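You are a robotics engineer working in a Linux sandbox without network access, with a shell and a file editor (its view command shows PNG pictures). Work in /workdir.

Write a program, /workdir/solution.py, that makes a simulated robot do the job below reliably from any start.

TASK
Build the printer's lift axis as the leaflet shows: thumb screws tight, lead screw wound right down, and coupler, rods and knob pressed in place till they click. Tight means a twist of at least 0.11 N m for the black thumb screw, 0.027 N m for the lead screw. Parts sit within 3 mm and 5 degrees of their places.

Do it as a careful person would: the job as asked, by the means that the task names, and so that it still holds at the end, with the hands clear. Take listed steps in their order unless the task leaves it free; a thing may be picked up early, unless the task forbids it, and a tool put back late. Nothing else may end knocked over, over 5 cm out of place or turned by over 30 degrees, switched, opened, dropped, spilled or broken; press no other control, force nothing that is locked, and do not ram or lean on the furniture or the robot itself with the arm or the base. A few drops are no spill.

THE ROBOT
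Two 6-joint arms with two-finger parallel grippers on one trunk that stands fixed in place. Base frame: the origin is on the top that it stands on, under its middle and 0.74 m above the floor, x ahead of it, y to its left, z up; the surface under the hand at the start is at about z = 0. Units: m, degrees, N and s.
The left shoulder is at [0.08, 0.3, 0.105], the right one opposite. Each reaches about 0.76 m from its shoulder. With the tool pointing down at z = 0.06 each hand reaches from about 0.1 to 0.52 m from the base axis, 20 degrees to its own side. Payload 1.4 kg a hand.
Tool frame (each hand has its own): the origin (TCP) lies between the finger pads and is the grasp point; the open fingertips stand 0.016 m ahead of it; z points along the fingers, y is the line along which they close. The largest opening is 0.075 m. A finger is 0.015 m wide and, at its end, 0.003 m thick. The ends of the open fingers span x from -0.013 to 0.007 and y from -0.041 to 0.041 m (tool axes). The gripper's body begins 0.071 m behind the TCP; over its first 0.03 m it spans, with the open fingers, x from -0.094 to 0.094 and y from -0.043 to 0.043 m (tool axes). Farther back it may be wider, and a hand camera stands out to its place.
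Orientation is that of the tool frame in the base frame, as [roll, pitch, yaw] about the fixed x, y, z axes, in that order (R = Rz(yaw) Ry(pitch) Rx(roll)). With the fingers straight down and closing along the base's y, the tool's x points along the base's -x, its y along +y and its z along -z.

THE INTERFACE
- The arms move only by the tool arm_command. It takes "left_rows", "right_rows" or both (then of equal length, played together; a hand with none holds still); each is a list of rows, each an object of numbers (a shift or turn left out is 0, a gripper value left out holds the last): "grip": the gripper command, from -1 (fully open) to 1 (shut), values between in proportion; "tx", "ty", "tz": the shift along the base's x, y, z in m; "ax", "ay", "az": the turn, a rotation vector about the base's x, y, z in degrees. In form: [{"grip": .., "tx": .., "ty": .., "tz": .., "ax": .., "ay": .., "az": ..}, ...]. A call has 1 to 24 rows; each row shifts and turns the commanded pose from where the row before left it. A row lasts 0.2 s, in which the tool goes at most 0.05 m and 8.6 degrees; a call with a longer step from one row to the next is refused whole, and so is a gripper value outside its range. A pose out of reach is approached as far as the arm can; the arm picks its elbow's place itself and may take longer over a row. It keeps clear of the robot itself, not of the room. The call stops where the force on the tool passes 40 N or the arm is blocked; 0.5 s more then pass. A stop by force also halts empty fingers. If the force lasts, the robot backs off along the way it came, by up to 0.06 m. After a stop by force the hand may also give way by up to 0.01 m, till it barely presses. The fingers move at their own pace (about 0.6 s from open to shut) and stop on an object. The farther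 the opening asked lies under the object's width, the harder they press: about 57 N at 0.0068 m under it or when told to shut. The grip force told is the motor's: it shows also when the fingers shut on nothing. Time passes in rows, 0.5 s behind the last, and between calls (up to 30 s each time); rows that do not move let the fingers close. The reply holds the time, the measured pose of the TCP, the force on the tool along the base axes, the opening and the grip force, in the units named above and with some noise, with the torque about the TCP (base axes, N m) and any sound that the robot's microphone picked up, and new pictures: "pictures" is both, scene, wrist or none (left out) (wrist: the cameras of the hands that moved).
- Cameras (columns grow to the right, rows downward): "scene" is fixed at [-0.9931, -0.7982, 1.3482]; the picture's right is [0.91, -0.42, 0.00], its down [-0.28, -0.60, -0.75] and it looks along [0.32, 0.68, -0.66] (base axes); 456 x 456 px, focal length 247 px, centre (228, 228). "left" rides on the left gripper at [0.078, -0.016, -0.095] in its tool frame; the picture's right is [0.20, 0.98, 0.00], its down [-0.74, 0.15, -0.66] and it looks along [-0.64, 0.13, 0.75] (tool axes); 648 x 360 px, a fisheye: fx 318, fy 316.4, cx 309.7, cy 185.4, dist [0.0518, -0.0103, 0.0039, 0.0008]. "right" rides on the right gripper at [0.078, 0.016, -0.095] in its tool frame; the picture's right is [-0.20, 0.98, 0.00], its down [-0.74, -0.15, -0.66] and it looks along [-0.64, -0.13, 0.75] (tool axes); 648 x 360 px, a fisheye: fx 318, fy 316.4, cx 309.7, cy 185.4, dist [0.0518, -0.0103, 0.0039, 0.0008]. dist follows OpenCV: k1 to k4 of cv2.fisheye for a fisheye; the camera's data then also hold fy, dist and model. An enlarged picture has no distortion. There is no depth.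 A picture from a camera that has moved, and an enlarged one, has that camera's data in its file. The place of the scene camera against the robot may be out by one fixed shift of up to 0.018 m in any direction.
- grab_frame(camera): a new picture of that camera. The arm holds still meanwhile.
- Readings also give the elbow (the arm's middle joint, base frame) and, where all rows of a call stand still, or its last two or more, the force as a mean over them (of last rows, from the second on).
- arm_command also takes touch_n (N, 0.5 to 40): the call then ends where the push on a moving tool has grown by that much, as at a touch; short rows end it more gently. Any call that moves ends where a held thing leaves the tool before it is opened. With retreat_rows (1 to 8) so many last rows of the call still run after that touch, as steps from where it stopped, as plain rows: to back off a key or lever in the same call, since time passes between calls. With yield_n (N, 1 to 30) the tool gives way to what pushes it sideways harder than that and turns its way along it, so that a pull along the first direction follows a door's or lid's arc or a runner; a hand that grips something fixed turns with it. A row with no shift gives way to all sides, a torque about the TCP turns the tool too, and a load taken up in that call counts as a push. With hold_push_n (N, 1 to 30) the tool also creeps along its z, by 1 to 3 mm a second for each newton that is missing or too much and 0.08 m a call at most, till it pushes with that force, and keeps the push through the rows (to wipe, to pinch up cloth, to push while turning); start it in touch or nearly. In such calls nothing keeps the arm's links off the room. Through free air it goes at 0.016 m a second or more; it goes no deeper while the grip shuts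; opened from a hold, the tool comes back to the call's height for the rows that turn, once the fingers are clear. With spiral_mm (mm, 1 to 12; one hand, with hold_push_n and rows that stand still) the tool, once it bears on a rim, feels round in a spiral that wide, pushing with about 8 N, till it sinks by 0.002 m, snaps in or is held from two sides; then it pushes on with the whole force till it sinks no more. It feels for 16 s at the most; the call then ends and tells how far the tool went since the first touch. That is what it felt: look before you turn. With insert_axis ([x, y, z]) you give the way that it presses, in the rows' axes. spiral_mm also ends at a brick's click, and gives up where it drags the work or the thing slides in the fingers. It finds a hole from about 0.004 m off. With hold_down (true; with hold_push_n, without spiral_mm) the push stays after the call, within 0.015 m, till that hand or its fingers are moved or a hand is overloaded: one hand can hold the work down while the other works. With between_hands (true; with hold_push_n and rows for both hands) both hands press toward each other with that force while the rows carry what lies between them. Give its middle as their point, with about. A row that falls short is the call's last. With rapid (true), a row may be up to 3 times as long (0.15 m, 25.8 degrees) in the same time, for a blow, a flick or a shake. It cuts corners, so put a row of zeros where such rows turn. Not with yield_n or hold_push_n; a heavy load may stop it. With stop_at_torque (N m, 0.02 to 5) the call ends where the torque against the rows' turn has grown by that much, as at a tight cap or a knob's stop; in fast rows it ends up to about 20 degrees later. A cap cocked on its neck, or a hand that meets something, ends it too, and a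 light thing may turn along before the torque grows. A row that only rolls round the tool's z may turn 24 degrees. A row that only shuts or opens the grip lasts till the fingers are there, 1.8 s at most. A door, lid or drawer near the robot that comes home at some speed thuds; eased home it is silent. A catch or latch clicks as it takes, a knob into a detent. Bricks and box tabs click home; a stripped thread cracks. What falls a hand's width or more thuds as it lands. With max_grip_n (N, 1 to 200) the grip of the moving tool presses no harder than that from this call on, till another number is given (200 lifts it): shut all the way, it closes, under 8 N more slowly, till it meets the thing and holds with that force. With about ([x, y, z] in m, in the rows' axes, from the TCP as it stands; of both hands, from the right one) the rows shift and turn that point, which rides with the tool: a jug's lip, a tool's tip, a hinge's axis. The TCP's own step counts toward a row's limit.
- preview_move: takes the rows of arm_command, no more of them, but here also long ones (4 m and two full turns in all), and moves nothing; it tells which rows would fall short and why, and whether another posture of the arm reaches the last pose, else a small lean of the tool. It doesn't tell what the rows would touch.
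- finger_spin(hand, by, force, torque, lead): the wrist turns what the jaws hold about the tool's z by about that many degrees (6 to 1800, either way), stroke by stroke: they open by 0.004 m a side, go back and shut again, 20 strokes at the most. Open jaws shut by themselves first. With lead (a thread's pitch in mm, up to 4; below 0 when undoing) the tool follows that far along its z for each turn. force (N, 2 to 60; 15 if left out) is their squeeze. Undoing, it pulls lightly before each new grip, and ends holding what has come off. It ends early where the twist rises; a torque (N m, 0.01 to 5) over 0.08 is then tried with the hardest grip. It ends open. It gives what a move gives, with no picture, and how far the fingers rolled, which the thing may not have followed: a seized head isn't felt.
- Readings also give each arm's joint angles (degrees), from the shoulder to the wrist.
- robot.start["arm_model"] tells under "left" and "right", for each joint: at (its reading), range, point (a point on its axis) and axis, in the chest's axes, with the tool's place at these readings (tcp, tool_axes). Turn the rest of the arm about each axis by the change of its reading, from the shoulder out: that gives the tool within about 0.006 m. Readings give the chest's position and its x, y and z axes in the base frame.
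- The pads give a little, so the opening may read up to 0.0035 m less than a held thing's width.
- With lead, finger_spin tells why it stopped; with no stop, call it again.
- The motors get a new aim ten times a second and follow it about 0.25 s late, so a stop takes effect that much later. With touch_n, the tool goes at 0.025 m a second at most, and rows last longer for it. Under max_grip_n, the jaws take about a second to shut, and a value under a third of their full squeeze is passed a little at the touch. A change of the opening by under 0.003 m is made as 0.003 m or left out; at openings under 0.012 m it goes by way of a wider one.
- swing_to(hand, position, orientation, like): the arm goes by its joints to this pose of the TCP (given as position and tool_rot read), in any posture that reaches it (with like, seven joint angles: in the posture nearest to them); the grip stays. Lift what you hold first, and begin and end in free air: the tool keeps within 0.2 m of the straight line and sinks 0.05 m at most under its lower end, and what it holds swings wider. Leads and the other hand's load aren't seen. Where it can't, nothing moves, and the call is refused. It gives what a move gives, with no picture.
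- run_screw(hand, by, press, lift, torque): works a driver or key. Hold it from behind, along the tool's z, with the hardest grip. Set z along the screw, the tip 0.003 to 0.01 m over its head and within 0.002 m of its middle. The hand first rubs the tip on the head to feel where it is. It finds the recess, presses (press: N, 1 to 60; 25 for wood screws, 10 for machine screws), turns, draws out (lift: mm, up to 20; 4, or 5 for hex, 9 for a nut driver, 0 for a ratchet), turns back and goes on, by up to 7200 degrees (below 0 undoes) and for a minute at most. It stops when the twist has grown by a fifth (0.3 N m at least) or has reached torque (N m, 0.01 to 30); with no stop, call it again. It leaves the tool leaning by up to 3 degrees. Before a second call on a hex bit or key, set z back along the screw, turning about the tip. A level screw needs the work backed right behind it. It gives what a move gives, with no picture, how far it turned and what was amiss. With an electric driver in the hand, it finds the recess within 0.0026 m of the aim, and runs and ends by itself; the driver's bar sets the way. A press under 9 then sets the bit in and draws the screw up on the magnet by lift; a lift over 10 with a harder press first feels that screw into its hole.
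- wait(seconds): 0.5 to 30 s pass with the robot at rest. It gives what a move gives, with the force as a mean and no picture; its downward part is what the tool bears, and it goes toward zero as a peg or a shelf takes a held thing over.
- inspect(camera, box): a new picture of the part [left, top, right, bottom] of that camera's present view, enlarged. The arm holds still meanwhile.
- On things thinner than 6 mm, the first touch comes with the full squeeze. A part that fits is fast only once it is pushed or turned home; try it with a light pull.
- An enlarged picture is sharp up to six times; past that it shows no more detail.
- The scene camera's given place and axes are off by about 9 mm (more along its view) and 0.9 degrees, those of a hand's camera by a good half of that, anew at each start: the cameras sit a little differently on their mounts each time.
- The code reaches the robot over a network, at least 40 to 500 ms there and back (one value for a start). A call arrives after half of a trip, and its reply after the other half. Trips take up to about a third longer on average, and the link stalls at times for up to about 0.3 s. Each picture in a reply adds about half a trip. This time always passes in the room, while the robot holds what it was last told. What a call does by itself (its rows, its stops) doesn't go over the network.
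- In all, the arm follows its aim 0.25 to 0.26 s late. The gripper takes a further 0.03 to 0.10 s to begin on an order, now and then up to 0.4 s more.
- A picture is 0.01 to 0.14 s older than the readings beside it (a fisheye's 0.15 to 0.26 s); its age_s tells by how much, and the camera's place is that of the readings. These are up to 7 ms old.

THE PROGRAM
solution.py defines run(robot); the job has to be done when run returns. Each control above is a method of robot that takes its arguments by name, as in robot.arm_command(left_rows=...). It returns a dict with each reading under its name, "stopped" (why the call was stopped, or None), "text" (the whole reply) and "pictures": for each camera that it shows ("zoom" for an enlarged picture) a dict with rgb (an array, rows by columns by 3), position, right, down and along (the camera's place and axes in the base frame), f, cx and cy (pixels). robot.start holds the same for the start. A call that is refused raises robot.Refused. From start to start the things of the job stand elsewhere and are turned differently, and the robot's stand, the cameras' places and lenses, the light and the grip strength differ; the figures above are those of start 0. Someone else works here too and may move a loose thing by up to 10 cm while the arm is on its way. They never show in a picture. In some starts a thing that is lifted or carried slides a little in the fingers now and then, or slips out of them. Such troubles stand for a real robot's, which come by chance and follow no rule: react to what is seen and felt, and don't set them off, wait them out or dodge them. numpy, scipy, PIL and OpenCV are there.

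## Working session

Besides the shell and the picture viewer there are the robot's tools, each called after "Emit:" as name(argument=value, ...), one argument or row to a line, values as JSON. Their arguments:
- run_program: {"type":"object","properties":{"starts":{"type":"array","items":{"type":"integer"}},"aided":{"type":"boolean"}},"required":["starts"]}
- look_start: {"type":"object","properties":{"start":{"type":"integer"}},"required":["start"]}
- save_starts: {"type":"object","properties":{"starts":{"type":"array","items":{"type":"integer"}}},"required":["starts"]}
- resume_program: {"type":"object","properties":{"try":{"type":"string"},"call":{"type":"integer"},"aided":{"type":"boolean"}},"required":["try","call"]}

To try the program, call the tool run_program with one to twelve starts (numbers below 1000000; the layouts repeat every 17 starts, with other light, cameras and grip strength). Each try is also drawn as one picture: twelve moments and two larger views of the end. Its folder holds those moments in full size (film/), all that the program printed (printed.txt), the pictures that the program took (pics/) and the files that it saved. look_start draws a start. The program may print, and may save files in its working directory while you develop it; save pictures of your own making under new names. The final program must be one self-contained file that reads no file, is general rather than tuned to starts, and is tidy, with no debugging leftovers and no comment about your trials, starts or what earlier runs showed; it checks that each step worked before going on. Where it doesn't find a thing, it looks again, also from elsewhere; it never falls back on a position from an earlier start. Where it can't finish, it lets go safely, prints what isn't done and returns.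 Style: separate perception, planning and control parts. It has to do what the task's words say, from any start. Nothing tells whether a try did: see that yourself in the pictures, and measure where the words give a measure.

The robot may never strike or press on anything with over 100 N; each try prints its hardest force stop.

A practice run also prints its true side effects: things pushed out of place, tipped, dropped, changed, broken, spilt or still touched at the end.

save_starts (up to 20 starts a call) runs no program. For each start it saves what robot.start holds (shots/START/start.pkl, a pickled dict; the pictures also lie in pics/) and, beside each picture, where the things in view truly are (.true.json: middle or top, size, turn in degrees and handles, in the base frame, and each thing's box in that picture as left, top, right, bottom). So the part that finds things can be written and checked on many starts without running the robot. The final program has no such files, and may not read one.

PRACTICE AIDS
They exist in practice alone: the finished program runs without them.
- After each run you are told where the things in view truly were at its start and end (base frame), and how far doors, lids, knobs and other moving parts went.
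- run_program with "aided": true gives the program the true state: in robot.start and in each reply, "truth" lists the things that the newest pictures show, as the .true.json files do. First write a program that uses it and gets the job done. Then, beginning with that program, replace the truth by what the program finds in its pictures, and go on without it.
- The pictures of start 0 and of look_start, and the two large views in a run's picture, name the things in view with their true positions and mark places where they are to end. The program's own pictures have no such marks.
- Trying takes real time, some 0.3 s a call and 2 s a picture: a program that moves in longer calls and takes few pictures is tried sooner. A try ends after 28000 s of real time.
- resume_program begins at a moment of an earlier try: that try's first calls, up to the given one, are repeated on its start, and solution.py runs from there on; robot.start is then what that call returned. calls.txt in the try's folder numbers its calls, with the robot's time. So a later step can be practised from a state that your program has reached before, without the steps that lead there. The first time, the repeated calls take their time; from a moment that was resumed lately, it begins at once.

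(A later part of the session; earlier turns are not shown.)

```bash
cd /workdir/dev; cat src/i_skills.py
```

```text
# Joint angles of the left arm, high above everything, from which its camera sees its side of the table.
SURVEY_POSTURES = np.array([[-24, -14, 93, 79, 15, -52], [-52, -26, 101, 77, 27, -58], [-28, 4, 68, 67, 28, -107],
                            [10, -30, 96, 77, 11, -71], [45, -35, 113, 75, 43, -101], [65, -5, 99, 71, 37, -105],
                            [52, -1, 77, 83, -11, 103], [10, -36, 96, 82, -32, 105]], float)
UNSEEN = [Block(shift(0.3, 0, 0.09), (1, 1, 0.09)), Block(shift(0.68, 0, 0.14), (0.3, 1, 0.135))]


def pecks_for(name):
    """Small changes of a part's pose by which it is tried at a narrow place, in their order."""
    near, far = ([shift(radius * np.cos(a), radius * np.sin(a)) for a in np.radians([0, 180, 90, 270]) + radius / MM]
                 for radius in (1.3 * MM, 2.4 * MM))
    turns = [turn(Z, angle) for angle in (1.6, -1.6, 3, -3) if symmetry_of(name)]
    return [np.eye(4)] * 2 + turns[:2] + near + turns[2:] + far


class Hands:
    """What the two arms can do with the parts."""

    def __init__(self, link, belief, eyes, planner):
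        self.link, self.belief, self.eyes, self.planner = link, belief, eyes, planner
        self.arms, self.hold = {hand: Arm(link, belief, hand) for hand in HANDS}, {}

    # ---- Getting about

    def travel(self, hand, q, berth=0.018):
        arm = self.arms[hand]
        space = self.planner.space(hand)
        for share in (1.0, 0.55, 0.25) if space.clearance(q)[0] > -0.005 else ():
            route = space.route(arm.joints(), q, share * berth)
            if route is not None:
                self.belief.trodden[hand] = [*self.belief.trodden[hand][-20:], arm.joints(), *route]
                pace = min(0.6 if self.belief.held_by(hand) else 1.0, 2 * share)
                for posture in route:
                    arm.follow([posture], pace, rest=int(np.array_equal(posture, q)))
                return
        self.belief.unlucky[hand].append(q)
        raise NoWay(f'the {hand} arm finds no free way')

    def rise(self, hand):
        """Lifts a hand from where it stands at the start, clear of what may be between its fingers."""
        arm = self.arms[hand]
        start = arm.pose()
        outward = start[:2, 3] - shoulder(hand)[:2]
        plane, far = on_table(*shoulder(hand)[:2], heading(outward)), norm(outward)
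        facing = turn(Z, yaw_of(start @ DOWN) - heading(outward)) @ DOWN
        for reach, height, tilt, pace in ((far, 0.14, 3, 0.5), (far - 0.01, 0.23, 23, 1), (min(far, 0.2), 0.23, 23, 1)):
            if start[2, 3] < 0.2:
                arm.glide(plane @ shift(reach, 0, height) @ turn(Y, -tilt) @ facing, pace=pace, rest=0)

    def assume(self, hand, posture):
        """Goes high above the table to a posture that is given for the left arm."""
        offsets = self.belief.errors[hand][0]
        q = np.clip(mirrored(hand, posture), LOWEST + offsets + 3, HIGHEST + offsets - 3)
        if np.abs(q - self.arms[hand].joints()).max() > 6:
            self.travel(hand, q, 0.025)

    def park(self, hand):
        self.assume(hand, PARKED)

    def approach(self, hand, poses, opening=None):
        """Goes to the first of these tool poses, with the other arm out of the way of all and empty fingers at an opening."""
        q = self.belief.solve(hand, np.array(poses))
        if np.isnan(q).any():
            raise Setback('a pose is out of reach')
        if opening:
            self.open_if_free(hand, opening)
        mine, other = self.planner.body(hand, q), self.planner.body(OTHER[hand])
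        if (cdist(mine[0], other[0]) - mine[1][:, None] - other[1]).min() < 0.04:
            self.park(OTHER[hand])
        try:
            self.travel(hand, q[0])
        except NoWay:
            self.park(OTHER[hand])
            self.travel(hand, q[0])
        if opening:
            self.open_to(hand, opening)

    def take_post(self, hand, postures, costs):
        """Goes to the best of some postures that can be reached; tells whether there was one."""
        for best in np.argsort(costs)[:4]:
            if self.planner.space(hand).route(self.arms[hand].joints(), postures[best]) is not None:
                self.travel(hand, postures[best])
                return True
        return False

    def watch(self, hand, target, others_postures, along=None):
        """Points a hand's camera at a spot, clear of where the other arm will work; tells whether it could."""
        self.open_if_free(hand)
        for way in (along, None) if along is not None else (None,):
            posts = self.planner.lookouts(hand, target, (0.22, 0.28, 0.35, 0.43), (20, 32, 45, 58), others_postures, along=way)
            if self.take_post(hand, *posts):
                self.open_if_free(hand)
                return True
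        return False

    # ---- Taking and leaving

    def open_to(self, hand, opening):
        if abs(self.arms[hand].opening() - opening) > 0.0025:
            self.arms[hand].grip(opening, 200)

    def open_if_free(self, hand, opening=FULL_OPENING):
        """Sets empty fingers to an opening if there is room; wide open they are out of their camera's view."""
        room = self.planner.space(hand, opening=opening).clearance(self.arms[hand].joints())[0]
        if not self.belief.held_by(hand) and room > 0.008:
            self.open_to(hand, opening)

    def take(self, name, move):
        arm, lift = self.arms[move.hand], self.planner.lift_for(name)
        self.grasp(name, move)
        arm.carry(WEIGHTS.get(kind_of(name), 0.2))
        arm.glide(moved(arm.pose(), lift * Z), pace=0.4)

    def grasp(self, name, move):
        hand, arm, hold, spin = move.hand, self.arms[move.hand], move.hold, move.spin
        for _ in range(4):
            self.belief.reframe(name, spin)
            planned, doubts = self.belief.pose(name) @ move.grasp, resting_doubts(name, self.belief.pose(name))
            self.approach(hand, [hold.backed(planned), planned], hold.width + hold.spare)
            seen = self.eyes.track([hand], name, doubts)
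            if seen is False:
                raise Missing(name)
            goal = self.belief.pose(name) @ move.grasp
            if norm(goal[:3, 3] - planned[:3, 3]) < 0.008 and angle_between(goal[:3, 1], planned[:3, 1]) < 10:
                break
            spin = self.planner.boldly(self.planner.respin, name, move)
            if spin is None:
                raise Setback(f'the {name} has moved')
        else:
            raise Setback(f'the {name} does not lie still')
        arm.glide(hold.backed(goal, 0.35), PINCH)
        if self.eyes.track([hand], name, doubts[:2] if is_lying(self.belief.pose(name)) or not seen else doubts[:1]) is False:
            arm.glide(hold.backed(goal), PINCH)
            raise Missing(name)
        self.close_on(hand, name, hold, move.grasp)

    def close_on(self, hand, name, hold, grasp):
        arm, goal = self.arms[hand], self.belief.pose(name) @ grasp
        arm.glide(goal, PINCH, pace=0.15)
        arm.settle(goal, PINCH, 0.0007)
        arm.grip(0.0, 200)
        TRACE('gripped', name=name, w=arm.opening(), miss=(arm.miss(goal, PINCH) * 1e3).round(1))
        self.hold[hand] = hold
        if not self.holds(hand):
            self.open_to(hand, hold.width + hold.spare)
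            arm.glide(hold.backed(goal), PINCH)
            raise Missing(name)
        self.belief.hang(name, hand)
        self.belief.reframe(name, grasp @ inverse(squared(grasp)))
        grasp = squared(grasp)
        self.belief.loosen(name, carried(grasp, spread([0.5, 2, 0.3], [2, 1, 2], PINCH)))
        between_pads = carried(grasp, spread([99, 0.25, 99], [0.3, 99, 0.3], PINCH))
        self.belief.constrain(hand, name, inverse(grasp), np.linalg.inv(between_pads))

    def holds(self, hand):
        width = self.hold[hand].width
        return -min(0.0045, 0.6 * width) < self.arms[hand].opening() - width < 0.0012

    def is_empty(self, hand):
        return self.arms[hand].opening() < 0.5 * self.hold[hand].width

    def let_go(self, hand, name, parent):
        arm = self.arms[hand]
        arm.grip(self.hold[hand].width + SPARE_TO_LEAVE, 200)
        self.belief.hang(name, parent)
        arm.carry(0.0)
        arm.glide(self.hold[hand].backed(arm.pose()))

    def review(self, hand, name):
        """Measures how a held part hangs in the fingers, with the other hand's camera too if that can be done."""
        pose, tool = self.belief.pose(name), self.arms[hand].pose()
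        cameras = [OTHER[hand]] * self.watch(OTHER[hand], apply(pose, 0.02 * Z), (), tool[:3, 1]) + [hand]
        self.eyes.track_held(cameras, name, sliding_doubts(inverse(self.belief.local[name])), True)

    def dropped(self, hand):
        """The part that has slipped out of a hand, if any."""
        name = self.belief.held_by(hand)
        if name:
            self.link.call('wait', seconds=1.0)
            if self.is_empty(hand):
                self.belief.hang(name, 'base')
                self.arms[hand].carry(0.0)
                return name
        return None


class NoWay(Setback):
    """An arm is hemmed in."""


class BadGrasp(Setback):
    """A part has to be set down and taken anew."""


class Missing(Setback):
    """A part is not where it was thought to be."""

    def __init__(self, name):
        super().__init__(f'the {name} is not where it was')
        self.name = name


def resting_doubts(name, pose):
    """By how much a part at rest may have shifted and turned about the vertical: a little, more, and more yet if it can roll."""
    if symmetry_of(name) or is_lying(pose):
        turns = np.array([0.02, 0.02, 1.0])
    else:
        turns = np.array([0.5, 0.5, 0.02]) if kind_of(name) in ('rod', 'lead screw', 'screw') else np.full(3, 0.02)
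    level = inverse(pose) @ frame(origin=apply(pose, heart_of(name)))
    doubts = [carried(level, spread([size, size, 0.05], turns * size)) for size in (1.0, 6.0)]
    if can_roll(name, pose):
        doubts.append(carried(level @ turn(Z, heading(pose[:3, 2])), spread([6, 18, 0.05], turns * 14)))
    return doubts


def sliding_doubts(grasp):
    """By how much a part in this grasp may have slid and swung between the pads: a little, and much."""
    return [carried(grasp, spread([size, 0.15 * size, size], [0.2 * size, turned, 0.2 * size], PINCH))
            + spread([0.01, 0.01, down], 0.01) for size, turned, down in ((0.7, 1.4, 0.01), (3, 6, 5))]


class Fitting:
    """Brings one held part onto its seat, watched by both cameras."""

    def __init__(self, hands, hand, name, seat, in_place=False):
        self.hands, self.belief, self.eyes, self.link = hands, hands.belief, hands.eyes, hands.link
        self.hand, self.arm, self.name, self.seat = hand, hands.arms[hand], name, seat
        self.grasp, self.offset, self.cameras = inverse(self.belief.local[name]), np.eye(4), [hand]
        self.clicks = self.link.clicks
        if in_place:
            yaw = yaw_of(inverse(seat.pose) @ self.belief.relative(seat.parent, name)[0])
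            askew = wrap(yaw, 360 / symmetry_of(name)) if symmetry_of(name) else 0.0
            self.goal, self.lowest = seat.pose @ turn(Z, yaw - askew), 0.0
            return
        way = hands.planner.boldly(hands.planner.delivery, hand, name, seat, hands.hold[hand])
        if way is None:
            raise BadGrasp(f'the {name} cannot reach its place in this grasp')
        self.goal, self.lowest = seat.pose @ way[1], way[2]

    def place(self, height=0.0):
        """The pose that the part is to have at some height over its seat, shifted as its guides are there."""
        pose, strays = moved(self.belief.pose(self.seat.parent) @ self.goal, height * Z), []
        for guide in self.seat.guides:
            level = np.clip(self.goal[2, 3] + height - SEATS[guide].pose[2, 3], 0, top_of(guide)[2])
            strays.append(apply(self.belief.pose(guide) - self.belief.pose('foot') @ SEATS[guide].pose, level * Z))
        return moved(pose, np.mean(strays, 0) * [1, 1, 0]) if strays else pose

    def tool(self, height):
        return self.place(height) @ self.offset @ inverse(self.belief.local[self.name])

    def tip(self):
        return self.belief.local[self.name][:3, 3]

    def height(self):
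        return self.belief.pose(self.name)[2, 3] - self.place()[2, 3]

    def go(self, height, pace=0.4, **options):
        reply = self.arm.glide(self.tool(height), self.tip(), pace, **options)
        if not self.hands.holds(self.hand):
            raise Setback(f'the {self.name} is not in the fingers as it was')
        return reply

    def arrive(self):
        stations = [self.tool(height) for height in (self.seat.top + HOVER, self.lowest)]
        stations.append(self.hands.hold[self.hand].backed(stations[-1]))
        target = self.place()[:3, 3] + (self.seat.top + 0.006) * Z
        along = stations[0][:3, 1] if is_long(self.name) else None
        postures = self.belief.solve(self.hand, np.array(stations))
        if (self.seat.parent != 'base' or is_long(self.name)) and self.hands.watch(OTHER[self.hand], target, postures, along):
            self.cameras.append(OTHER[self.hand])
        if self.belief.setbacks() < 5 and self.eyes.slippage(self.name) > 0.008:
            raise Setback(f'the {self.name} has slid down in the fingers')
        self.hands.approach(self.hand, stations)

    def look(self, wary=False):
        """Measures the seat and the part; one that has slid far in the fingers is planned for anew."""
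        parent, setbacks = self.seat.parent, self.belief.setbacks()
        if parent != 'base' and self.eyes.track(self.cameras[::-1], parent, resting_doubts(parent, np.eye(4))) is False:
            raise Missing(parent)
        for guide in self.seat.guides:
            seen = self.eyes.track(self.cameras, guide, [spread([0.2, 0.2, 0.05], [0.1, 0.1, 0.3 * bool(symmetry_of(guide))])])
            if seen is False and guide == 'strap' and setbacks < 5:
                raise Missing(guide)
        cameras = self.cameras[::-1] if is_long(self.name) else self.cameras
        sure = self.eyes.track_held(cameras, self.name, sliding_doubts(self.grasp), wary or setbacks > 0)
        slide = self.grasp @ self.belief.local[self.name]
        if parent != 'base' and setbacks < 5 and not (sure and norm(slide[:3, 3]) < 0.006 and lean_of(slide) < 4):
            raise Setback(f'the {self.name} has slid in the fingers')

    def enter(self, entry):
        """Feels the part past a narrow place; a round one, which can't jam, is also given a light push."""
        depth = min(0.006, entry - self.lowest + 0.003)
        for attempt, offset in enumerate(pecks_for(self.name)):
            if attempt:
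                self.go(entry + 0.005)
            if attempt < 2 and entry == self.seat.top or attempt == 1:
                self.look(attempt > 0)
            self.offset = offset
            self.go(entry + 0.004, 0.25)
            if self.arm.settle(self.tool(entry + 0.002), self.tip()) > 0.005:
                break
            for push in (0.0, 4.0) if attempt and not symmetry_of(self.name) else (0.0,):
                self.go(entry - depth, 0.12, push=push)
                TRACE('enter', name=self.name, attempt=attempt, push=push, past=(entry - self.height()) * 1e3, F=self.link.force(self.hand))
                if self.height() < entry - min(0.003, entry - self.lowest - 0.001):
                    return
        raise Setback(f'the {self.name} does not go in')

    def slide_down(self, floor):
        """Goes down in short stages till the part is at this height or sticks, so that it is never pushed hard."""
        for height in (*np.arange(self.height() - 0.012, floor + 0.005, -0.012), floor + 0.002):
            self.go(height, 0.3, push=0.0, rest=0)
            TRACE('stage', lag=(self.height() - height) * 1e3, lat=(self.arm.miss(self.tool(height), self.tip())[:2] * 1e3).round(1), F=self.link.force(self.hand))
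            if self.height() > height + 0.007:
                return
        self.go(floor - 0.002 * (self.lowest <= self.seat.rest), 0.15, push=0.0)

    def lower(self):
        """Brings the part down to where it is let go; where that fails, it is drawn out again."""
        try:
            if not len(self.seat.entries):
                self.look()
                self.go(self.lowest + 0.006)
                self.arm.settle(self.tool(self.lowest + 0.004), self.tip())
            for entry in self.seat.entries[self.seat.entries > self.lowest]:
                self.enter(entry)
            floor = max(self.lowest, self.seat.rest)
            self.slide_down(floor)
            TRACE('lowered', name=self.name, height=self.height() * 1e3, floor=floor * 1e3, F=self.link.force(self.hand), lat=(self.arm.miss(self.tool(floor), self.tip())[:2] * 1e3).round(1))
            aside = norm(self.arm.miss(self.tool(floor), self.tip())[:2]) * (self.seat.parent != 'base')
            highest = max(floor, self.seat.rest + self.seat.fall) + 0.006
            if self.height() > (min(highest, self.seat.top - 0.002) if self.seat.top > self.lowest else highest) or aside > 0.005:
                raise Setback(f'the {self.name} sticks above its place')
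        except Setback:
            if not self.hands.is_empty(self.hand):
                self.arm.glide(moved(self.arm.pose(), max(0.001, self.seat.top + HOVER - self.height()) * Z), pace=0.3)
            raise

    def stir(self):
        """Moves the part about on its seat by a little, and leaves it in the middle."""
        self.look()
        height = self.height()
        for self.offset in pecks_for(self.name)[1:8] + [np.eye(4)]:
            self.go(height, 0.2, push=0.0, rest=2)

    def clicked(self):
        return self.link.clicks > self.clicks

    def press(self):
        """Pushes harder step by step till the part clicks."""
        for push in np.arange(4, min(34, strongest_push(self.hand, self.arm.joints())), 3):
            if self.clicked() or self.go(self.height(), 0.25, push=push, rest=2)['stopped']:
                break
            TRACE('press', push=push, height=self.height() * 1e3, F=self.link.force(self.hand), lat=(self.arm.miss(self.tool(0), self.tip())[:2] * 1e3).round(1))
        self.go(self.height(), 0.4, push=0.0)

    def release(self):
        """Lets the part go, and notes where it should now lie."""
        try:
            self.hands.let_go(self.hand, self.name, self.seat.parent)
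        finally:
            pose = moved(self.goal, self.seat.rest * (not self.clicked()) * Z)
            if self.seat.parent == 'base':
                doubt = 4 * resting_doubts(self.name, pose)[0]
            else:
                doubt = spread([0.7, 0.7, 2], [1, 1, 0.01 + bool(symmetry_of(self.name))])
            self.belief.put(self.name, self.seat.parent, pose, doubt)


class Winding:
    """Turns a screw home stroke by stroke."""

    def __init__(self, hands, name):
        self.hands, self.belief, self.eyes, self.link = hands, hands.belief, hands.eyes, hands.link
        self.name, self.thread = name, SEATS[name].thread
        plan = hands.planner.strokes(name, SEATS[name])
        if plan is None:
            raise Setback(f'no hand can turn the {name}')
        self.hand, self.grasp, self.angles, self.door = plan
        self.arm, self.cameras, self.strokes = hands.arms[self.hand], [self.hand], 0
        self.opening = self.thread.hold.width + self.thread.hold.spare
        hands.hold[self.hand] = self.thread.hold

    def __enter__(self):
        stations = [self.thread.hold.backed(self.tool(self.door))] + [self.tool(angle) for angle in self.angles[::3]]
        target = apply(self.tool(self.door), PINCH)
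        if self.hands.watch(OTHER[self.hand], target, self.belief.solve(self.hand, np.array(stations))):
            self.cameras.append(OTHER[self.hand])
        self.hands.approach(self.hand, stations, self.opening)
        self.look()
        self.arm.glide(self.tool(self.door), PINCH)
        return self

    def __exit__(self, *_):
        self.hands.open_to(self.hand, self.opening)
        self.swing(self.door)
        self.arm.glide(self.thread.hold.backed(self.arm.pose()))

    def height(self):
        return self.hands.planner.misfit(self.name)[0][2]

    def tool(self, angle, sunk=0.0):
        above = max(0.0, self.height() - self.thread.follow) + sunk
        pinch = apply(self.grasp, PINCH)[2] * Z
        return frame(origin=apply(self.belief.pose(self.name), pinch - above * Z) - pinch) @ turn(Z, angle) @ self.grasp

    def angle(self):
        middle = self.angles.mean()
        return middle + wrap(yaw_of(self.arm.pose() @ inverse(self.grasp)) - middle)

    def look(self):
        if self.eyes.track(self.cameras, 'foot', resting_doubts('foot', np.eye(4))) is False:
            raise Missing('foot')
        doubts = [spread([0.05, 0.05, size], 0.01) for size in ((0.01,) if is_long(self.name) else (0.6, 4.0))]
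        if self.eyes.track(self.cameras, self.name, doubts) is False:
            raise Missing(self.name)

    def arc(self, end):
        start = self.angle()
        return np.linspace(start, end, 2 + int(abs(end - start) / 10))[1:]

    def swing(self, end):
        self.arm.follow(self.arm.postures([self.tool(angle) for angle in self.arc(end)]))

    def stroke(self, **options):
        """Takes a new grip and turns; gives the angle, and whether the twist stopped it."""
        self.swing(self.angles[0])
        self.strokes += 1
        if self.strokes % 3 == 0:
            self.look()
        self.arm.settle(self.tool(self.angles[0]), PINCH, 0.0008, 3)
        self.arm.grip(0.0, self.thread.squeeze)
        if not self.hands.holds(self.hand):
            raise Missing(self.name)
        start, angles = self.angle(), self.arc(self.angles[-1])
        sinks = np.minimum(self.thread.pitch * (start - angles) / 360, max(0.0, self.height() + 0.001))
        reply = self.arm.follow(self.arm.postures([self.tool(*aim) for aim in zip(angles, sinks)]), 0.9, push=0.5, **options)
        turned = start - self.angle()
        self.belief.reframe(self.name, shift(z=-min(sinks[-1], self.thread.pitch * turned / 360)))
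        TRACE('stroke', name=self.name, height=self.height() * 1e3, turned=turned, twist=self.link.readings[self.hand + '_moment'][2], F=self.link.force(self.hand), miss=(self.arm.miss(self.tool(self.angle()), PINCH) * 1e3).round(1))
        self.arm.glide(self.tool(self.angle() + 2), PINCH, push=0.0, rest=0)
        self.arm.grip(self.opening, 200)
        return turned, 'torque' in (reply['stopped'] or '')

    def degrees_left(self):
        return 360 * max(0.0, self.height()) / self.thread.pitch

    def till_stopped(self, times):
        """Winds till the twist has ended so many strokes in a row early, the last one at once if it is to be tight."""
        allowance, stops, arc = 1.5 * self.degrees_left() + 2000, 0, np.ptp(self.angles)
        while allowance > 0:
            turned, stopped = self.stroke(stop_at_torque=self.thread.twist)
            stops, allowance = stops + 1 if stopped and turned < 0.85 * arc else 0, allowance - max(turned, 60)
            if stops >= times + 3 or stops >= times and self.height() < 0.002 and (times == 1 or turned < 15):
                return
        raise Setback(f'the {self.name} does not come tight')

    def till_slipping(self):
        """Winds all the way down and on, with the fingers slipping on the screw, which they do at more than its twist."""
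        left = self.degrees_left() + 420
        while left > 0:
            left -= max(self.stroke()[0], 20)


def seat_at(x, y, z, yaw=0.0):
    return shift(x * MM, y * MM, z * MM) @ turn(Z, yaw)


THUMB_THREAD = Thread(0.8, Hold(17, (28, 29.5), spare=9), squeeze=45, twist=0.15, follow=6)
LEAD_THREAD = Thread(8, Hold(8, (128, 120, 112, 104), spare=14, way_out=SIDEWAYS), squeeze=30)
SEATS = {
    'motor': Seat(seat_at(0, 0, 8), [20]),
    'strap': Seat(seat_at(0, 0, 46, 90), [22, 2], ['motor']),
    'screw 1': Seat(seat_at(0, POST_Y, 36.7), [17.5], ['strap'], rest=5.3, fall=5, thread=THUMB_THREAD),
    'screw 2': Seat(seat_at(0, -POST_Y, 36.7), [17.5], ['strap'], rest=5.3, fall=5, thread=THUMB_THREAD),
    'coupler': Seat(seat_at(0, 0, 57.5), [10.5], ['motor'], rest=2, push=16),
    'rod 1': Seat(seat_at(ROD_X, 0, 8), [20], rest=2, push=20),
    'rod 2': Seat(seat_at(-ROD_X, 0, 8), [20], rest=2, push=20),
    'sleeve 1': Seat(seat_at(ROD_X, 0, 28), [150], ['rod 1'], fall=46),
    'sleeve 2': Seat(seat_at(-ROD_X, 0, 28), [150], ['rod 2'], fall=46),
    'carriage': Seat(seat_at(0, 0, 88), [90], ['rod 1', 'rod 2'], fall=46),
    'bushing 1': Seat(seat_at(ROD_X, 0, 89), [89], ['rod 1'], rest=15, fall=10),
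    'bushing 2': Seat(seat_at(-ROD_X, 0, 89), [89], ['rod 2'], rest=15, fall=10),
    'lead screw': Seat(seat_at(0, 0, 70.5), [37.5], ['carriage'], rest=32, thread=LEAD_THREAD),
    'top block': Seat(seat_at(0, 0, 166), [39.5, 12], ['rod 1', 'rod 2', 'lead screw'], fall=5),
    'knob': Seat(seat_at(0, 0, 193.5), [12], ['lead screw'], rest=2, push=16),
}
```

```bash
cd /workdir/dev; cat src/j_find.py; cat exp.py
```

```text
# The parts that lie loose on the table, the larger ones first, and where the stand has a hole to fit each of the others.
LOOSE = ('carriage', 'top block', 'strap', 'motor', 'knob', 'coupler', 'bushing 1', 'bushing 2', 'sleeve 1', 'sleeve 2')
RACKED = {'rod 1': seat_at(84, 0, 5), 'rod 2': seat_at(42, 0, 5), 'lead screw': seat_at(0, 0, 5),
          'screw 1': seat_at(-42, 0, 9.8), 'screw 2': seat_at(-84, 0, 9.8)}
LOOSE_IN_HOLE = spread([0.4, 0.4, 0.6], [1.3, 1.3, 0.01])


def seated_doubts(name):
    """By how much a part on the foot may lie off its seat: not at all, a little, and more yet if it can be dragged about."""
    return [spread(0.01, 0.01), spread([1.5, 1.5, 8], [3, 3, 4])] + [spread([5, 5, 1.5], [3, 3, 12])] * (name == 'strap')


class Finder:
    """Finds the parts: roughly in wide pictures from several places, then exactly in a close one."""

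    def __init__(self, hands):
        self.hands, self.link, self.belief, self.eyes, self.planner = hands, hands.link, hands.belief, hands.eyes, hands.planner
        self.sightings, self.shots, self.glances, self.table = {hand: [] for hand in HANDS}, [], [], None
        self.disturbed, self.rolling, self.table_ends = set(), {}, (-np.inf, np.inf)

    def survey(self):
        """Learns the arms' errors and roughly what stands where, and finds the stand and its parts."""
        for hand in HANDS:
            self.hands.rise(hand)
        self.shots = self.look_round()
        if 'foot' not in self.belief.local:
            self.shots += self.look_round(-12)
        if 'foot' not in self.belief.local:
            raise Setback('the foot is not to be seen')
        for hand in HANDS:
            self.calibrate(hand, 4)
        self.table = TableMap(self.belief, self.shots, known=['foot'])
        for name in ('stand', *LOOSE):
            for pose in self.candidates(self.table, name)[:1]:
                self.belief.put(name, 'base', pose, spread(5, 5))
        self.map_clutter()
        for hand in HANDS:
            self.calibrate(hand, 8)
        self.table = TableMap(self.belief, self.shots, known=['foot'])
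        self.table_ends = self.table.ends()
        self.pin_down(['stand'])
        self.empty_stand()
        self.seek(RACKED)

    def take_stock(self):
        """Finds the loose parts exactly, and maps what else stands on the table."""
        self.pin_down(LOOSE)
        self.seek(SEATS)
        if not set(SEATS) <= set(self.belief.local):
            self.shots = self.look_round()
            self.table = TableMap(self.belief, self.shots, known=['foot'])
            self.seek(SEATS)
        self.map_clutter()
        TRACE('survey', shots=self.shots)
        self.shots, self.table = [], None

    def pin_down(self, names):
        """Looks closely at those of some parts that are roughly known, from left to right."""
        for name in sorted(set(names) & set(self.belief.parts()), key=lambda name: -self.belief.pose(name)[1, 3]):
            self.find_among(name, self.candidates(self.table, name, self.belief.pose(name)[:3, 3]))

    def seek(self, names):
        """Looks for those of some parts that are not yet known."""
        for name in names:
            if name not in self.belief.local:
                self.find_among(name, self.candidates(self.table, name))

    def map_clutter(self):
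        """Takes all but the known parts as clutter, and the room above the stand too till its long parts are known."""
        self.planner.clutter = [Clutter(TableMap(self.belief, self.shots, known=self.belief.parts()))]
        self.thin_clutter(self.glances)
        if 'stand' in self.belief.local and not any(is_long(name) for name in self.belief.parts()):
            self.planner.clutter.append(Block(self.belief.pose('stand'), (0.11, 0.022, 0.18)))

    def thin_clutter(self, shots):
        """Drops what has left its place since it was mapped."""
        if shots:
            self.planner.clutter[0].thin(TableMap(self.belief, shots, known=self.belief.parts()))

    def look_over(self, spot):
        """Wide pictures of the table round a spot, from three places."""
        tried, shots = [], []
        for hand in filter(None, (self.view_of(spot, tried, (0.28, 0.33, 0.4), (50, 62, 74)) for _ in range(3))):
            self.hands.open_if_free(hand)
            shots.append(self.eyes.shot(hand))
        return shots

    def look_round(self, turned=0):
        """Wide pictures of the whole table from high above it."""
        shots = []
        for hand in HANDS[::-1]:
            self.hands.park(OTHER[hand])
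            if not self.sightings[hand]:
                self.eyes.measure_fingers(hand)
            for posture in SURVEY_POSTURES:
                self.hands.assume(hand, posture + [turned, 0, 0, 0, 0, 0])
                self.hands.open_if_free(hand)
                shots.append(self.eyes.shot(hand))
                if len(self.sightings[hand]) < 8:
                    self.sight_foot(hand, shots[-1].view)
        return shots

    def sight_foot(self, hand, view=None):
        if self.sightings[hand]:
            seen = self.eyes.measure(hand, 'foot', least_support=0.55)
        else:
            seen = self.eyes.spot_foot(hand, view or self.eyes.wide(hand))
        if seen:
            self.sightings[hand].append(self.belief.true_joints(hand))

    def calibrate(self, hand, count):
        """Looks at the foot from postures unlike those so far, till it has been seen so often."""
        target, tried = apply(self.belief.pose('foot'), 0.02 * Z), list(self.sightings[hand])
        while len(self.sightings[hand]) < count and len(tried) < count + 6:
            self.hands.park(OTHER[hand])
            q, cost = self.planner.lookouts(hand, target, (0.2, 0.26, 0.32, 0.39, 0.46), (40, 52, 64, 76), berth=0.0295)
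            if not self.hands.take_post(hand, q, cost - (cdist(q, tried).min(1) / 25 if tried else 0)):
                break
            tried.append(self.belief.true_joints(hand))
            self.sight_foot(hand)

    def rests(self, name):
        """The ways a part may lie: one with flat sides lies as it was laid out till it has gone missing."""
        return resting_poses(name)[:1 if symmetry_of(name) and name not in self.disturbed else None]

    def candidates(self, table, name, near=None, least_merit=0.22):
        """Poses at which the map suggests a part and nothing else is known; parts lie near their kit's foot or stand."""
        racked = name in RACKED and 'stand' in self.belief.local
        if near is None:
            near = (self.belief.pose('stand') @ RACKED[name] if racked else self.belief.pose('foot'))[:3, 3]
        blocks, found, long = TRUNK + self.belief.blocks(name), [], is_long(name)
        for merit, pose in (BarMap(self.belief, table.shots, self.planner.clutter[:1] + TRUNK).candidates(name) if long
                            else table.candidates(name, self.rests(name), least_merit)):
            heart = apply(pose, heart_of(name))
            room = min(block.distance(np.array([[*heart[:2], block.pose[2, 3]]]))[0] for block in blocks)
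            if (long or room > 0.004) and self.table_ends[0] < heart[1] < self.table_ends[1]:
                found.append(((1.5 if racked else 0.5) * norm(heart - near) - merit, pose))
        return [pose for _, pose in sorted(found, key=lambda candidate: candidate[0])]

    def find_among(self, name, poses):
        """Looks closely at the likeliest of some poses; true when the part is found."""
        if any((self.trace_bar if is_long(name) else self.examine)(name, pose) for pose in poses[:3]):
            return True
        self.belief.forget(name)
        return False

    def examine(self, name, pose):
        """Looks for a part at about this pose, from up to two places."""
        heart, tried = apply(pose, heart_of(name)), []
        for _ in range(2):
            self.belief.put(name, 'base', pose, spread(5, 5))
            hand = self.view_of(heart, tried, (0.17, 0.21, 0.26, 0.32) if reach_of(name) < 0.1 else (0.28, 0.34))
            if hand and (self.recognise(hand, name, pose) or self.glance(hand, name, heart)):
                return True
        return False

    def recognise(self, hand, name, pose):
        """Makes sure of a part that is thought to lie at about this pose in a camera's view."""
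        yaw = yaw_of(pose) if symmetry_of(name) and lean_of(pose) < 1 else 0.0
        self.belief.put(name, 'base', on_table(*apply(pose, heart_of(name))[:2], yaw), spread([5, 5, 0.3], 0.05))
        before = self.belief.snapshot()
        if self.eyes.identify(hand, name, self.rests(name), 0.72 if kind_of(name) == 'screw' else 0.55):
            self.note_rolling(hand, name)
            if name != 'coupler' or self.tell_ends(name):
                return True
        else:
            self.belief.go_back(before)
        self.belief.forget(name)
        return False

    def trace_bar(self, name, pose):
        """Makes sure of a long part that is thought to lie or lean at about this pose, from two sides."""
        doubts, tried, seen = [spread([size, size, 2 * size], [size, size, 0.01], heart_of(name)) for size in (0.5, 5)], [], []
        self.belief.put(name, 'base', pose, doubts[1] / 3)
        while len(seen) < 3 and seen.count(True) < 2 and seen.count(False) < 2:
            hand = self.view_of(apply(self.belief.pose(name), heart_of(name)), tried, (0.24, 0.29, 0.34))
            seen.append(hand and self.eyes.track([hand], name, doubts))
        if seen.count(True) == 2:
            self.note_rolling(hand, name)
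            return self.tell_ends(name)
        return False

    def note_rolling(self, hand, name):
        """Looks twice at a part that can roll, and notes its speed if it does."""
        self.rolling.pop(name, None)
        places, times = [], []
        for pause in (0.5, 2.5) if can_roll(name, self.belief.pose(name)) else ():
            self.link.call('wait', seconds=pause)
            if self.eyes.track([hand], name, resting_doubts(name, self.belief.pose(name))[1:]):
                places.append(apply(self.belief.pose(name), heart_of(name)) * [1, 1, 0])
                times.append(self.link.clock())
        TRACE('roll', name=name, way=np.diff(places, axis=0) * 1e3 if places else None, took=np.diff(times))
        if len(places) == 2:
            across = unit(np.cross(Z, self.belief.pose(name)[:3, 2]))
            rolled = (places[1] - places[0]) @ across
            if abs(rolled) > 0.001:
                self.rolling[name] = across * rolled / (times[1] - times[0]), times[1]

    def anticipate(self, name):
        """Takes a rolling part to lie where it will be when a hand gets to it."""
        if name in self.rolling:
            speed, seen = self.rolling.pop(name)
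            pose = moved(self.belief.pose(name), speed * min(90, self.link.clock() + 15 - seen))
            self.belief.put(name, 'base', pose, resting_doubts(name, pose)[1])

    def glance(self, hand, name, near):
        """Looks round a spot for a part that has rolled or been pushed away from it."""
        self.glances = [*self.glances[-5:], self.eyes.shot(hand)]
        table = TableMap(self.belief, self.glances[-1:], known=self.belief.parts())
        poses = [pose for pose in self.candidates(table, name, near, 0.4)
                 if 0.008 < norm(apply(pose, heart_of(name)) - near) < 0.2]
        return any(self.recognise(hand, name, pose) for pose in poses[:2])

    def tell_ends(self, name):
        """Tells a part's ends apart by its bores, band or thread; true once that is done."""
        tried = []
        for _ in range(3):
            pose = self.belief.pose(name)
            if is_long(name):
                hand = self.view_of(apply(pose, heart_of(name)), tried, (0.22, 0.27, 0.33))
            else:
                hand = self.view_of(apply(pose, heart_of(name)), tried, (0.15, 0.19, 0.24, 0.3), (22, 32, 42, 54, 70),
                                    pose[:3, 2])
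            if hand and self.eyes.track([hand], name, resting_doubts(name, pose)):
                as_thought = self.eyes.ends_as_thought(hand, name)
                if as_thought is False:
                    self.belief.reframe(name, end_for_end(name))
                if as_thought is not None:
                    return True
        return False

    def view_of(self, target, tried, distances, elevations=(42, 54, 66), along=None):
        """Points the handier camera at a spot from a place not yet tried; gives its hand."""
        for hand in sorted(HANDS, key=lambda hand: norm(target - shoulder(hand))):
            self.hands.park(OTHER[hand])
            q, cost = self.planner.lookouts(hand, target, distances, elevations, tried=tried, along=along)
            if self.hands.take_post(hand, q, cost):
                tried.append(self.belief.pose(camera_of(hand))[:3, 3])
                return hand
        return None

    def empty_stand(self):
        """Finds which parts stand in the stand's holes."""
        if 'stand' not in self.belief.local:
            return
        tried, unsure, room = [], list(RACKED), list(itertools.product((-0.115, 0.115), (-0.025, 0.025), (0, 0.18)))
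        for _ in range(3):
            hand = self.view_of(apply(self.belief.pose('stand'), 0.1 * Z), tried, (0.28, 0.33, 0.38), (26, 34, 42),
                                self.belief.pose('stand')[:3, 1])
            stand = hand and self.belief.relative(camera_of(hand), 'stand')[0]
            view = hand and self.eyes.close(hand, apply(stand, room))
            if not view or not self.eyes.measure(hand, 'stand', view):
                continue
            if len(unsure) == len(RACKED):
                self.eyes.orient_stand(hand, view, [RACKED['rod 1'], RACKED['rod 2']])
            for name in list(unsure):
                self.belief.put(name, 'stand', RACKED[name], LOOSE_IN_HOLE)
                seen = self.eyes.measure(hand, name, view)
                if not seen:
                    self.belief.forget(name)
                if seen or seen is False and kind_of(name) == 'screw':
                    unsure.remove(name)
            if not unsure:
                break

    def sight(self, name, doubts=None):
        """Looks at a part where it should be, from up to three places; gives the hand that saw it, or None."""
        tried, denied = [], 0
        distances = (0.17, 0.21, 0.26, 0.32) if reach_of(name) < 0.08 else (0.26, 0.32, 0.38)
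        while len(tried) < 3 and denied < 2:
            pose = self.belief.pose(name)
            hand = self.view_of(apply(pose, heart_of(name)), tried, distances, (22, 34, 46, 58))
            if not hand:
                break
            if self.belief.parent[name] != 'base':
                self.eyes.track([hand], self.belief.parent[name], resting_doubts('foot', np.eye(4)))
            seen = self.eyes.track([hand], name, doubts or resting_doubts(name, pose))
            if seen:
                return hand
            denied += seen is False
        return None

    def gauge(self, name, cameras):
        """Measures how high the lead screw stands by the end of its thread; true once that is done."""
        tried = []
        for attempt in range(4):
            if attempt:
                cameras = [self.view_of(apply(self.belief.pose(name), THREAD_END * Z), tried, (0.18, 0.23, 0.29), (12, 22, 34))]
            for hand in filter(None, cameras):
                rise = self.eyes.thread_rise(hand, name, -0.016, 0.04) if self.eyes.measure(hand, name) else None
                if rise is not None:
                    self.belief.reframe(name, shift(z=rise))
                    return True
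        return False

    def refind(self, name):
        """Finds a part that was missed: where it was, with what it stands in, or elsewhere."""
        parent = self.belief.parent.get(name)
        if parent in ('foot', 'stand') and not self.sight(parent):
            self.search(parent)
        if parent != 'base':
            found = parent and self.sight(name, seated_doubts(name) if parent == 'foot' else None)
        elif apply(self.belief.pose(name), corners_of(shape_of(name)))[:, 2].min() > 0.008:
            found = False
        else:
            found = self.chase(name) if can_roll(name, self.belief.pose(name)) else self.sight(name)
        if not found:
            self.search(name)

    def chase(self, name):
        """Looks for a part that may have rolled, where it was and round about; true when it is found."""
        pose = self.belief.pose(name)
        try:
            return self.find_among(name, [pose])
        finally:
            if name not in self.belief.local:
                self.belief.put(name, 'base', pose, resting_doubts(name, pose)[-1])

    def search(self, name):
        """Finds a part anew, and with it the parts that it carries."""
        self.disturbed.add(name)
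        if name not in self.belief.local:
            return self.scour(name, None, 0.065)
        last = self.belief.pose(name)
        riders = {rider: self.belief.local[rider] for rider in self.belief.parts() if self.belief.parent[rider] == name}
        tallest = max([0.065] + [apply(pose, top_of(rider))[2] for rider, pose in riders.items()])
        for part in (name, *riders):
            self.belief.forget(part)
        try:
            self.scour(name, apply(last, heart_of(name)) * [1, 1, 0], tallest)
        finally:
            if name in ('foot', 'stand'):
                if name not in self.belief.local:
                    self.belief.put(name, 'base', last, resting_doubts(name, last)[1])
                self.belief.reframe(name, turn(Z, 180 * (self.belief.pose(name)[:3, 0] @ last[:3, 0] < 0)))
            for rider, pose in riders.items():
                self.belief.put(rider, name, pose, LOOSE_IN_HOLE)

    def scour(self, name, last, height):
        """Searches round the place where a part was last, then the whole table; the arms stay above its height."""
        clutter = self.planner.clutter
        try:
            for everywhere in (False, False, True) if last is not None else (True,):
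                keep_off = [] if last is None else [Block(shift(*last), (*[0.12 + reach_of(name)] * 2, height), True)]
                if everywhere:
                    self.planner.clutter = clutter + keep_off + [Block(shift(0.3, 0, 0), (1, 1, 0.065))]
                    shots = self.look_round()
                else:
                    self.planner.clutter = clutter + keep_off
                    shots = self.look_over(last)
                self.planner.clutter = clutter + keep_off if height > 0.07 else clutter
                poses = self.candidates(TableMap(self.belief, shots, known=self.belief.parts()), name, last) if shots else []
                least_gap = -np.inf if last is None else 0.018 if is_long(name) and not everywhere else 0.0
                gap_at = lambda pose: clutter[0].distance(apply(pose, heart_of(name))[None] * [1, 1, 0])[0]
                if self.find_among(name, [pose for pose in poses if gap_at(pose) > least_gap]):
                    if last is None:
                        clutter[0].erase(blocks_of(name, self.belief.pose(name)), 0.02)
                    return
        finally:
            self.planner.clutter = clutter
        raise Setback(f'the {name} is not to be found')
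"""dev helpers for aided experiments"""
from lib import *
class X_: pass
def setup(robot):
    TRACE.open();x=Job(robot);TRACE.link=x.link;TRACE.truth=robot.start.get('truth',[]);TRACE.seen.append(TRACE.truth);TRACE.note=note
    return x
def layout_truth(s):
    import glob;u=[]
    for f in sorted(glob.glob('/workdir/shots/%d/pics/*.true.json'%(s%17))):
        d=json.load(open(f));d=d if isinstance(d,list) else d.get('things',d)
        u+=[t for t in d if not any(t['name']==v['name'] and norm(np.subtract(t['centre'],v['centre']))<0.005 for v in u)]
    return u
def all_truth():
    u=[]
    for d in TRACE.seen[::-1]:
        for k in set(t['name'] for t in d):
            have=[v for v in u if v['name']==k];most=2 if k in('black thumb screw','guide rod','stop sleeve','brass bushing','leaflet') else 1
            for t in d:
                if t['name']==k and sum(v['name']==k for v in u)<most and not any(norm(np.subtract(t['centre'],v['centre']))<0.02 for v in have): u.append(t)
    return u
def true_pose(t):
    k=TRUE[t['name']];T=on_table(*t['centre'][:2],t['yaw']+90*(k=='strap'),t['centre'][2])@turn(Y,t['tilt'])
    return T@shift(*-middle_of(k))
def from_truth(x,truth):
    b=x.belief;x.planner.clutter=[]
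    for t in truth:
        if t['name'] in TRUE:
            k=TRUE[t['name']];n=k
            if k in('screw','rod','sleeve','bushing'): n=k+(' 2' if k+' 1' in b.local else ' 1')
            if k=='foot' and k in b.local: continue
            T=true_pose(t)
            if t['tilt']==0 and k not in('rod','lead screw','screw'): T[2,3]=0
            b.put(n,'base',T,resting_doubts(n,T)[0]*6)
        elif t['name']=='leaflet': x.planner.clutter.append(Block(on_table(*t['centre'][:2],t['yaw'],t['centre'][2]),np.array(t['size'])/2))
        else: x.planner.clutter.append(Block(on_table(*t['centre'][:2],t['yaw'],t['centre'][2]),np.array(t['size'])/2))
    if not any(t['name']=='leaflet' for t in truth): x.planner.clutter.append(Block(shift(0.6,0.3,0.13),(0.1,0.45,0.135)))
    L=b.pose('lead screw');b.put('stand','base',on_table(L[0,3],L[1,3],90),spread([2,2,0.2],[0.1,0.1,0.5]))
def lift(x):
    for h in HANDS:
        a=x.arms[h];p=a.pose()[:3,3]
        a.glide(shift(p[0],p[1],0.14)@turn(Y,-3)@frame(a.pose()[:3,:3]),rest=0);a.glide(shift(p[0]-0.01,p[1],0.23)@turn(Y,-20)@frame(a.pose()[:3,:3]),pace=1,rest=0)
        a.glide(shift(min(p[0],0.26),p[1],0.23)@frame(a.pose()[:3,:3]),pace=1,rest=0)
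def calibrate(x,h,n=7):
    b=x.belief;x.eyes.measure_fingers(h)
    F=b.pose('foot')[:3,3]+[0,0,0.02];sp=x.planner.space(h)
    P=viewing_poses(b.local[camera_of(h)],F,[0.2,0.26,0.32],[40,50,60,70,80],np.arange(0,360,10),[14],[-25,0,25]);q,g=sp.postures(P,6)
    ok=(g>=0.0299)&(P[:,2,3]>0.115)&(P[:,0,3]<0.33);q=q[ok];P=P[ok];w=np.array([1,1,1,1,1,0.6])
    first=np.argmax(P[:,2,3]-0.001*np.linalg.norm(q-x.arms[h].joints(),axis=1));ch=[first]
    while len(ch)<n: ch.append(np.argmax(cdist(q*w,q[ch]*w).min(1)))
    order=[ch.pop(0)]
    while ch: order.append(ch.pop(int(np.argmin(cdist(q[[order[-1]]],q[ch])[0]))))
    for k,i in enumerate(order):
        x.hands.travel(h,q[i],0.028)
        if k==0:
            v=x.eyes.wide(h);T=b.relative(camera_of(h),'foot')[0]
            m=(likeness('teal',v.tones(cv2.blur(v.smooth,(3,3))))>0.5).astype(np.uint8);_,lab,stt,cen=cv2.connectedComponentsWithStats(m)
            c0=v.project(apply(T,[0,0,0.02]));j=1+np.argmax(stt[1:,4]/(100+np.linalg.norm(cen[1:]-c0,axis=1)))
            G=frame(Rotation.from_rotvec(np.cross(v.rays(c0),v.rays(cen[j]))).as_matrix())@T
            b.constrain(camera_of(h),'foot',G,np.linalg.inv(spread(6,10)))
        x.eyes.measure(h,'foot')
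    report(x,h)
def report(x,h):
    b=x.belief;TRACE.say(h,'errors',b.errors[h].round(2).tolist(),'mount',b.local[camera_of(h)][:3,3].round(4),'sd',np.sqrt(np.diag(b.relative('base',h)[2])).round(4))
def truth_of(x,name):
    p=apply(x.belief.pose(name),middle_of(name));c=[t for t in TRACE.truth if TRUE.get(t['name'])==kind_of(name)]
    if not c: return None
    t=min(c,key=lambda t:norm(t['centre']-p));return (t['centre'],t['yaw'],t['tilt'],'est',p.round(4).tolist(),round(yaw_of(x.belief.pose(name)),1),round(lean_of(x.belief.pose(name)),1))
def snap(x,h,name,tag):
    b=x.belief;T=b.relative(camera_of(h),name)[0];c=corners_of(shape_of(name));v=x.eyes.close(h,apply(T,c+0.012*np.sign(c-middle_of(name))))
    if v is not None: cv2.imwrite(tag+'.jpg',v.rgb[::-1,::-1,::-1])

def save(x,name):
    r=x.link.robot;x.link.robot=None;pickle.dump((x,TRACE.calls),open(name+'.ck','wb'));x.link.robot=r;TRACE.say('CHECKPOINT',name,TRACE.calls)
def restore(robot,run,name):
    TRACE.open();x,TRACE.calls=pickle.load(open(rundir(run)+'/'+name+'.ck','rb'));x.link.robot=robot;TRACE.note=note;TRACE.link=x.link;TRACE.truth=robot.start.get('truth',[])
    return patch(x)
def guarded(f):
    import traceback
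    def run(robot):
        try: f(robot)
        except Exception: TRACE.say('CRASH',traceback.format_exc());print(traceback.format_exc()[-300:])
    return run
def steps(x,names):
    for n in names:
        for k in range(3):
            try:
                if n not in x.belief.local: raise Missing(n)
                h=x.belief.parent[n] if x.belief.parent[n] in HANDS else x.job.fetch(n);break
            except Missing as e: TRACE.say('MISSING',e);x.job.finder.search(n)
            except Setback as e: TRACE.say('SETBACK',e)
        else: raise Setback('gave up')
        save(x,'held '+n)
        x.job.put(h,n,SEATS[n]);TRACE.say('truth',n,truth_of(x,n),truth_of(x,'foot'))
        save(x,n)
def note(j):
    """true misfits of the parts on the foot (newest truth)"""
    tr=all_truth();F=[t for t in tr if t['name']=='axis foot'];out=[]
    if not F or 'foot' not in j.belief.local: return ''
    F=F[0];T=on_table(*F['centre'][:2],F['yaw'])
    if abs(wrap(yaw_of(j.belief.pose('foot'))-F['yaw']))>90: T=T@turn(Z,180)
    for n in [n for n in SEATS if j.belief.parent.get(n)=='foot'][-2:]:
        p=apply(T@SEATS[n].pose,middle_of(n));c=[t for t in tr if TRUE.get(t['name'])==kind_of(n)]
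        if c: t=min(c,key=lambda t:norm(t['centre']-p));out.append('%s %s/%d'%(n,((t['centre']-p)*1e3).round().astype(int).tolist(),t['tilt']))
    if len(j.steps)>1 and j.steps[0][0].startswith('turn the foot'): compare(j)
    return 'foot %s %d | '%(F['centre'][:2],F['yaw'])+' | '.join(out)
def compare(x):
    b=x.belief;tr=all_truth();out=[]
    for n in b.parts():
        p=apply(b.pose(n),middle_of(n));c=[t for t in tr if TRUE.get(t['name'])==kind_of(n)]
        if c: t=min(c,key=lambda t:norm(t['centre']-p));out.append('%s %s %d/%d'%(n,((p-t['centre'])*1e3).round().astype(int).tolist(),lean_of(b.pose(n)),t['tilt']))
    TRACE.say('COMPARE',' | '.join(out),'ABSENT',[n for n in SEATS if n not in b.local])
def ck(run,n=None):
    f=rundir(run)+'/%s.ck'%n if n else sorted(__import__('glob').glob(rundir(run)+'/*.ck'))[-1]
    x,_=pickle.load(open(f,'rb'));return patch(x)
def patch(x):
    if not hasattr(x.belief,'unlucky'): x.belief.unlucky={h:[] for h in HANDS}
    if not isinstance(getattr(x.belief,'shyness',0),dict): x.belief.shyness={"robot's body":0.0,'other arm':0.0}
    if not hasattr(x.finder,'disturbed'): x.finder.disturbed=set()
    if not hasattr(x.belief,'trodden'): x.belief.trodden={h:[] for h in HANDS}
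    x.planner.margins=MARGINS[0]
    if not hasattr(x.finder,'rolling'): x.finder.rolling={};x.finder.link=x.link;x.finder.shots=[]
    if not hasattr(x.finder,'glances'): x.finder.glances=[]
    for a in x.hands.arms.values():
        if not hasattr(a,'astray'): a.astray=False
    if not hasattr(x.finder,'table_ends'): x.finder.table_ends=(-9,9)
    return x
def start_number(): return int(__import__('os').getcwd().split('start')[-1].split('_')[0])
def slippery(seed,share=1.0):
    """dev: make the belief wrong as if the part had slid"""
    rng=np.random.default_rng(seed);take=Hands.take
    def bad(self,name,move):
        take(self,name,move)
        if name=='foot' or rng.uniform()>share: return
        b=self.belief;down=rng.uniform(2,12 if is_long(name) else 5.5)*MM;side=rng.uniform(-3,3)*MM;ang=rng.uniform(1,6)*rng.choice([-1,1])
        old=b.local[name];b.local[name]=shift(*PINCH)@shift(side,0,0)@turn(Y,ang)@shift(*-PINCH)@old@shift(z=down)
        TRACE.say('FAKE SLIDE',name,'to find',(to_twist(inverse(b.local[name])@old)*[1e3,1e3,1e3,57.3,57.3,57.3]).round(1))
    Hands.take=bad
def dropping(seed,share=1.0,kinds=None,at=None,weak=0.5):
    """dev: loosen the grip for a moment during a carry, once for each part"""
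    rng=np.random.default_rng(seed);travel=Hands.travel;done=set()
    def bad(self,hand,q,berth=0.018):
        name=self.belief.held_by(hand);arm=self.arms[hand]
        if name and name!='foot' and name not in done and (kinds is None or kind_of(name) in kinds):
            done.add(name);route=self.planner.space(hand).route(arm.joints(),q,berth)
            if rng.uniform()<share and route is not None:
                P=np.vstack([arm.joints(),route]);L=np.r_[0,np.cumsum(np.linalg.norm(np.diff(P,axis=0)*JOINT_SWEEP,axis=1))];s=L[-1]*(at or rng.uniform(0.1,0.95))
                k=np.searchsorted(L,s);mid=np.array([np.interp(s,L,j) for j in P.T])
                for p in [*P[1:k],mid]: arm.follow([p],0.6,rest=0)
                TRACE.say('FAKE DROP',name,'from',self.belief.pose(name)[:3,3].round(3),'foot',self.belief.pose('foot')[:2,3].round(3))
                if is_long(name) and rng.uniform()<weak: arm.grip(0.0,1);self.link.call('wait',seconds=1.0)
                else: arm.grip(self.hold[hand].width+0.004,200)
                arm.grip(0.0,200)
                if arm.opening()<0.5*self.hold[hand].width: raise Setback('left the tool')
                for p in P[k:]: arm.follow([p],0.6,rest=0)
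                return
        travel(self,hand,q,berth)
    Hands.travel=bad
```

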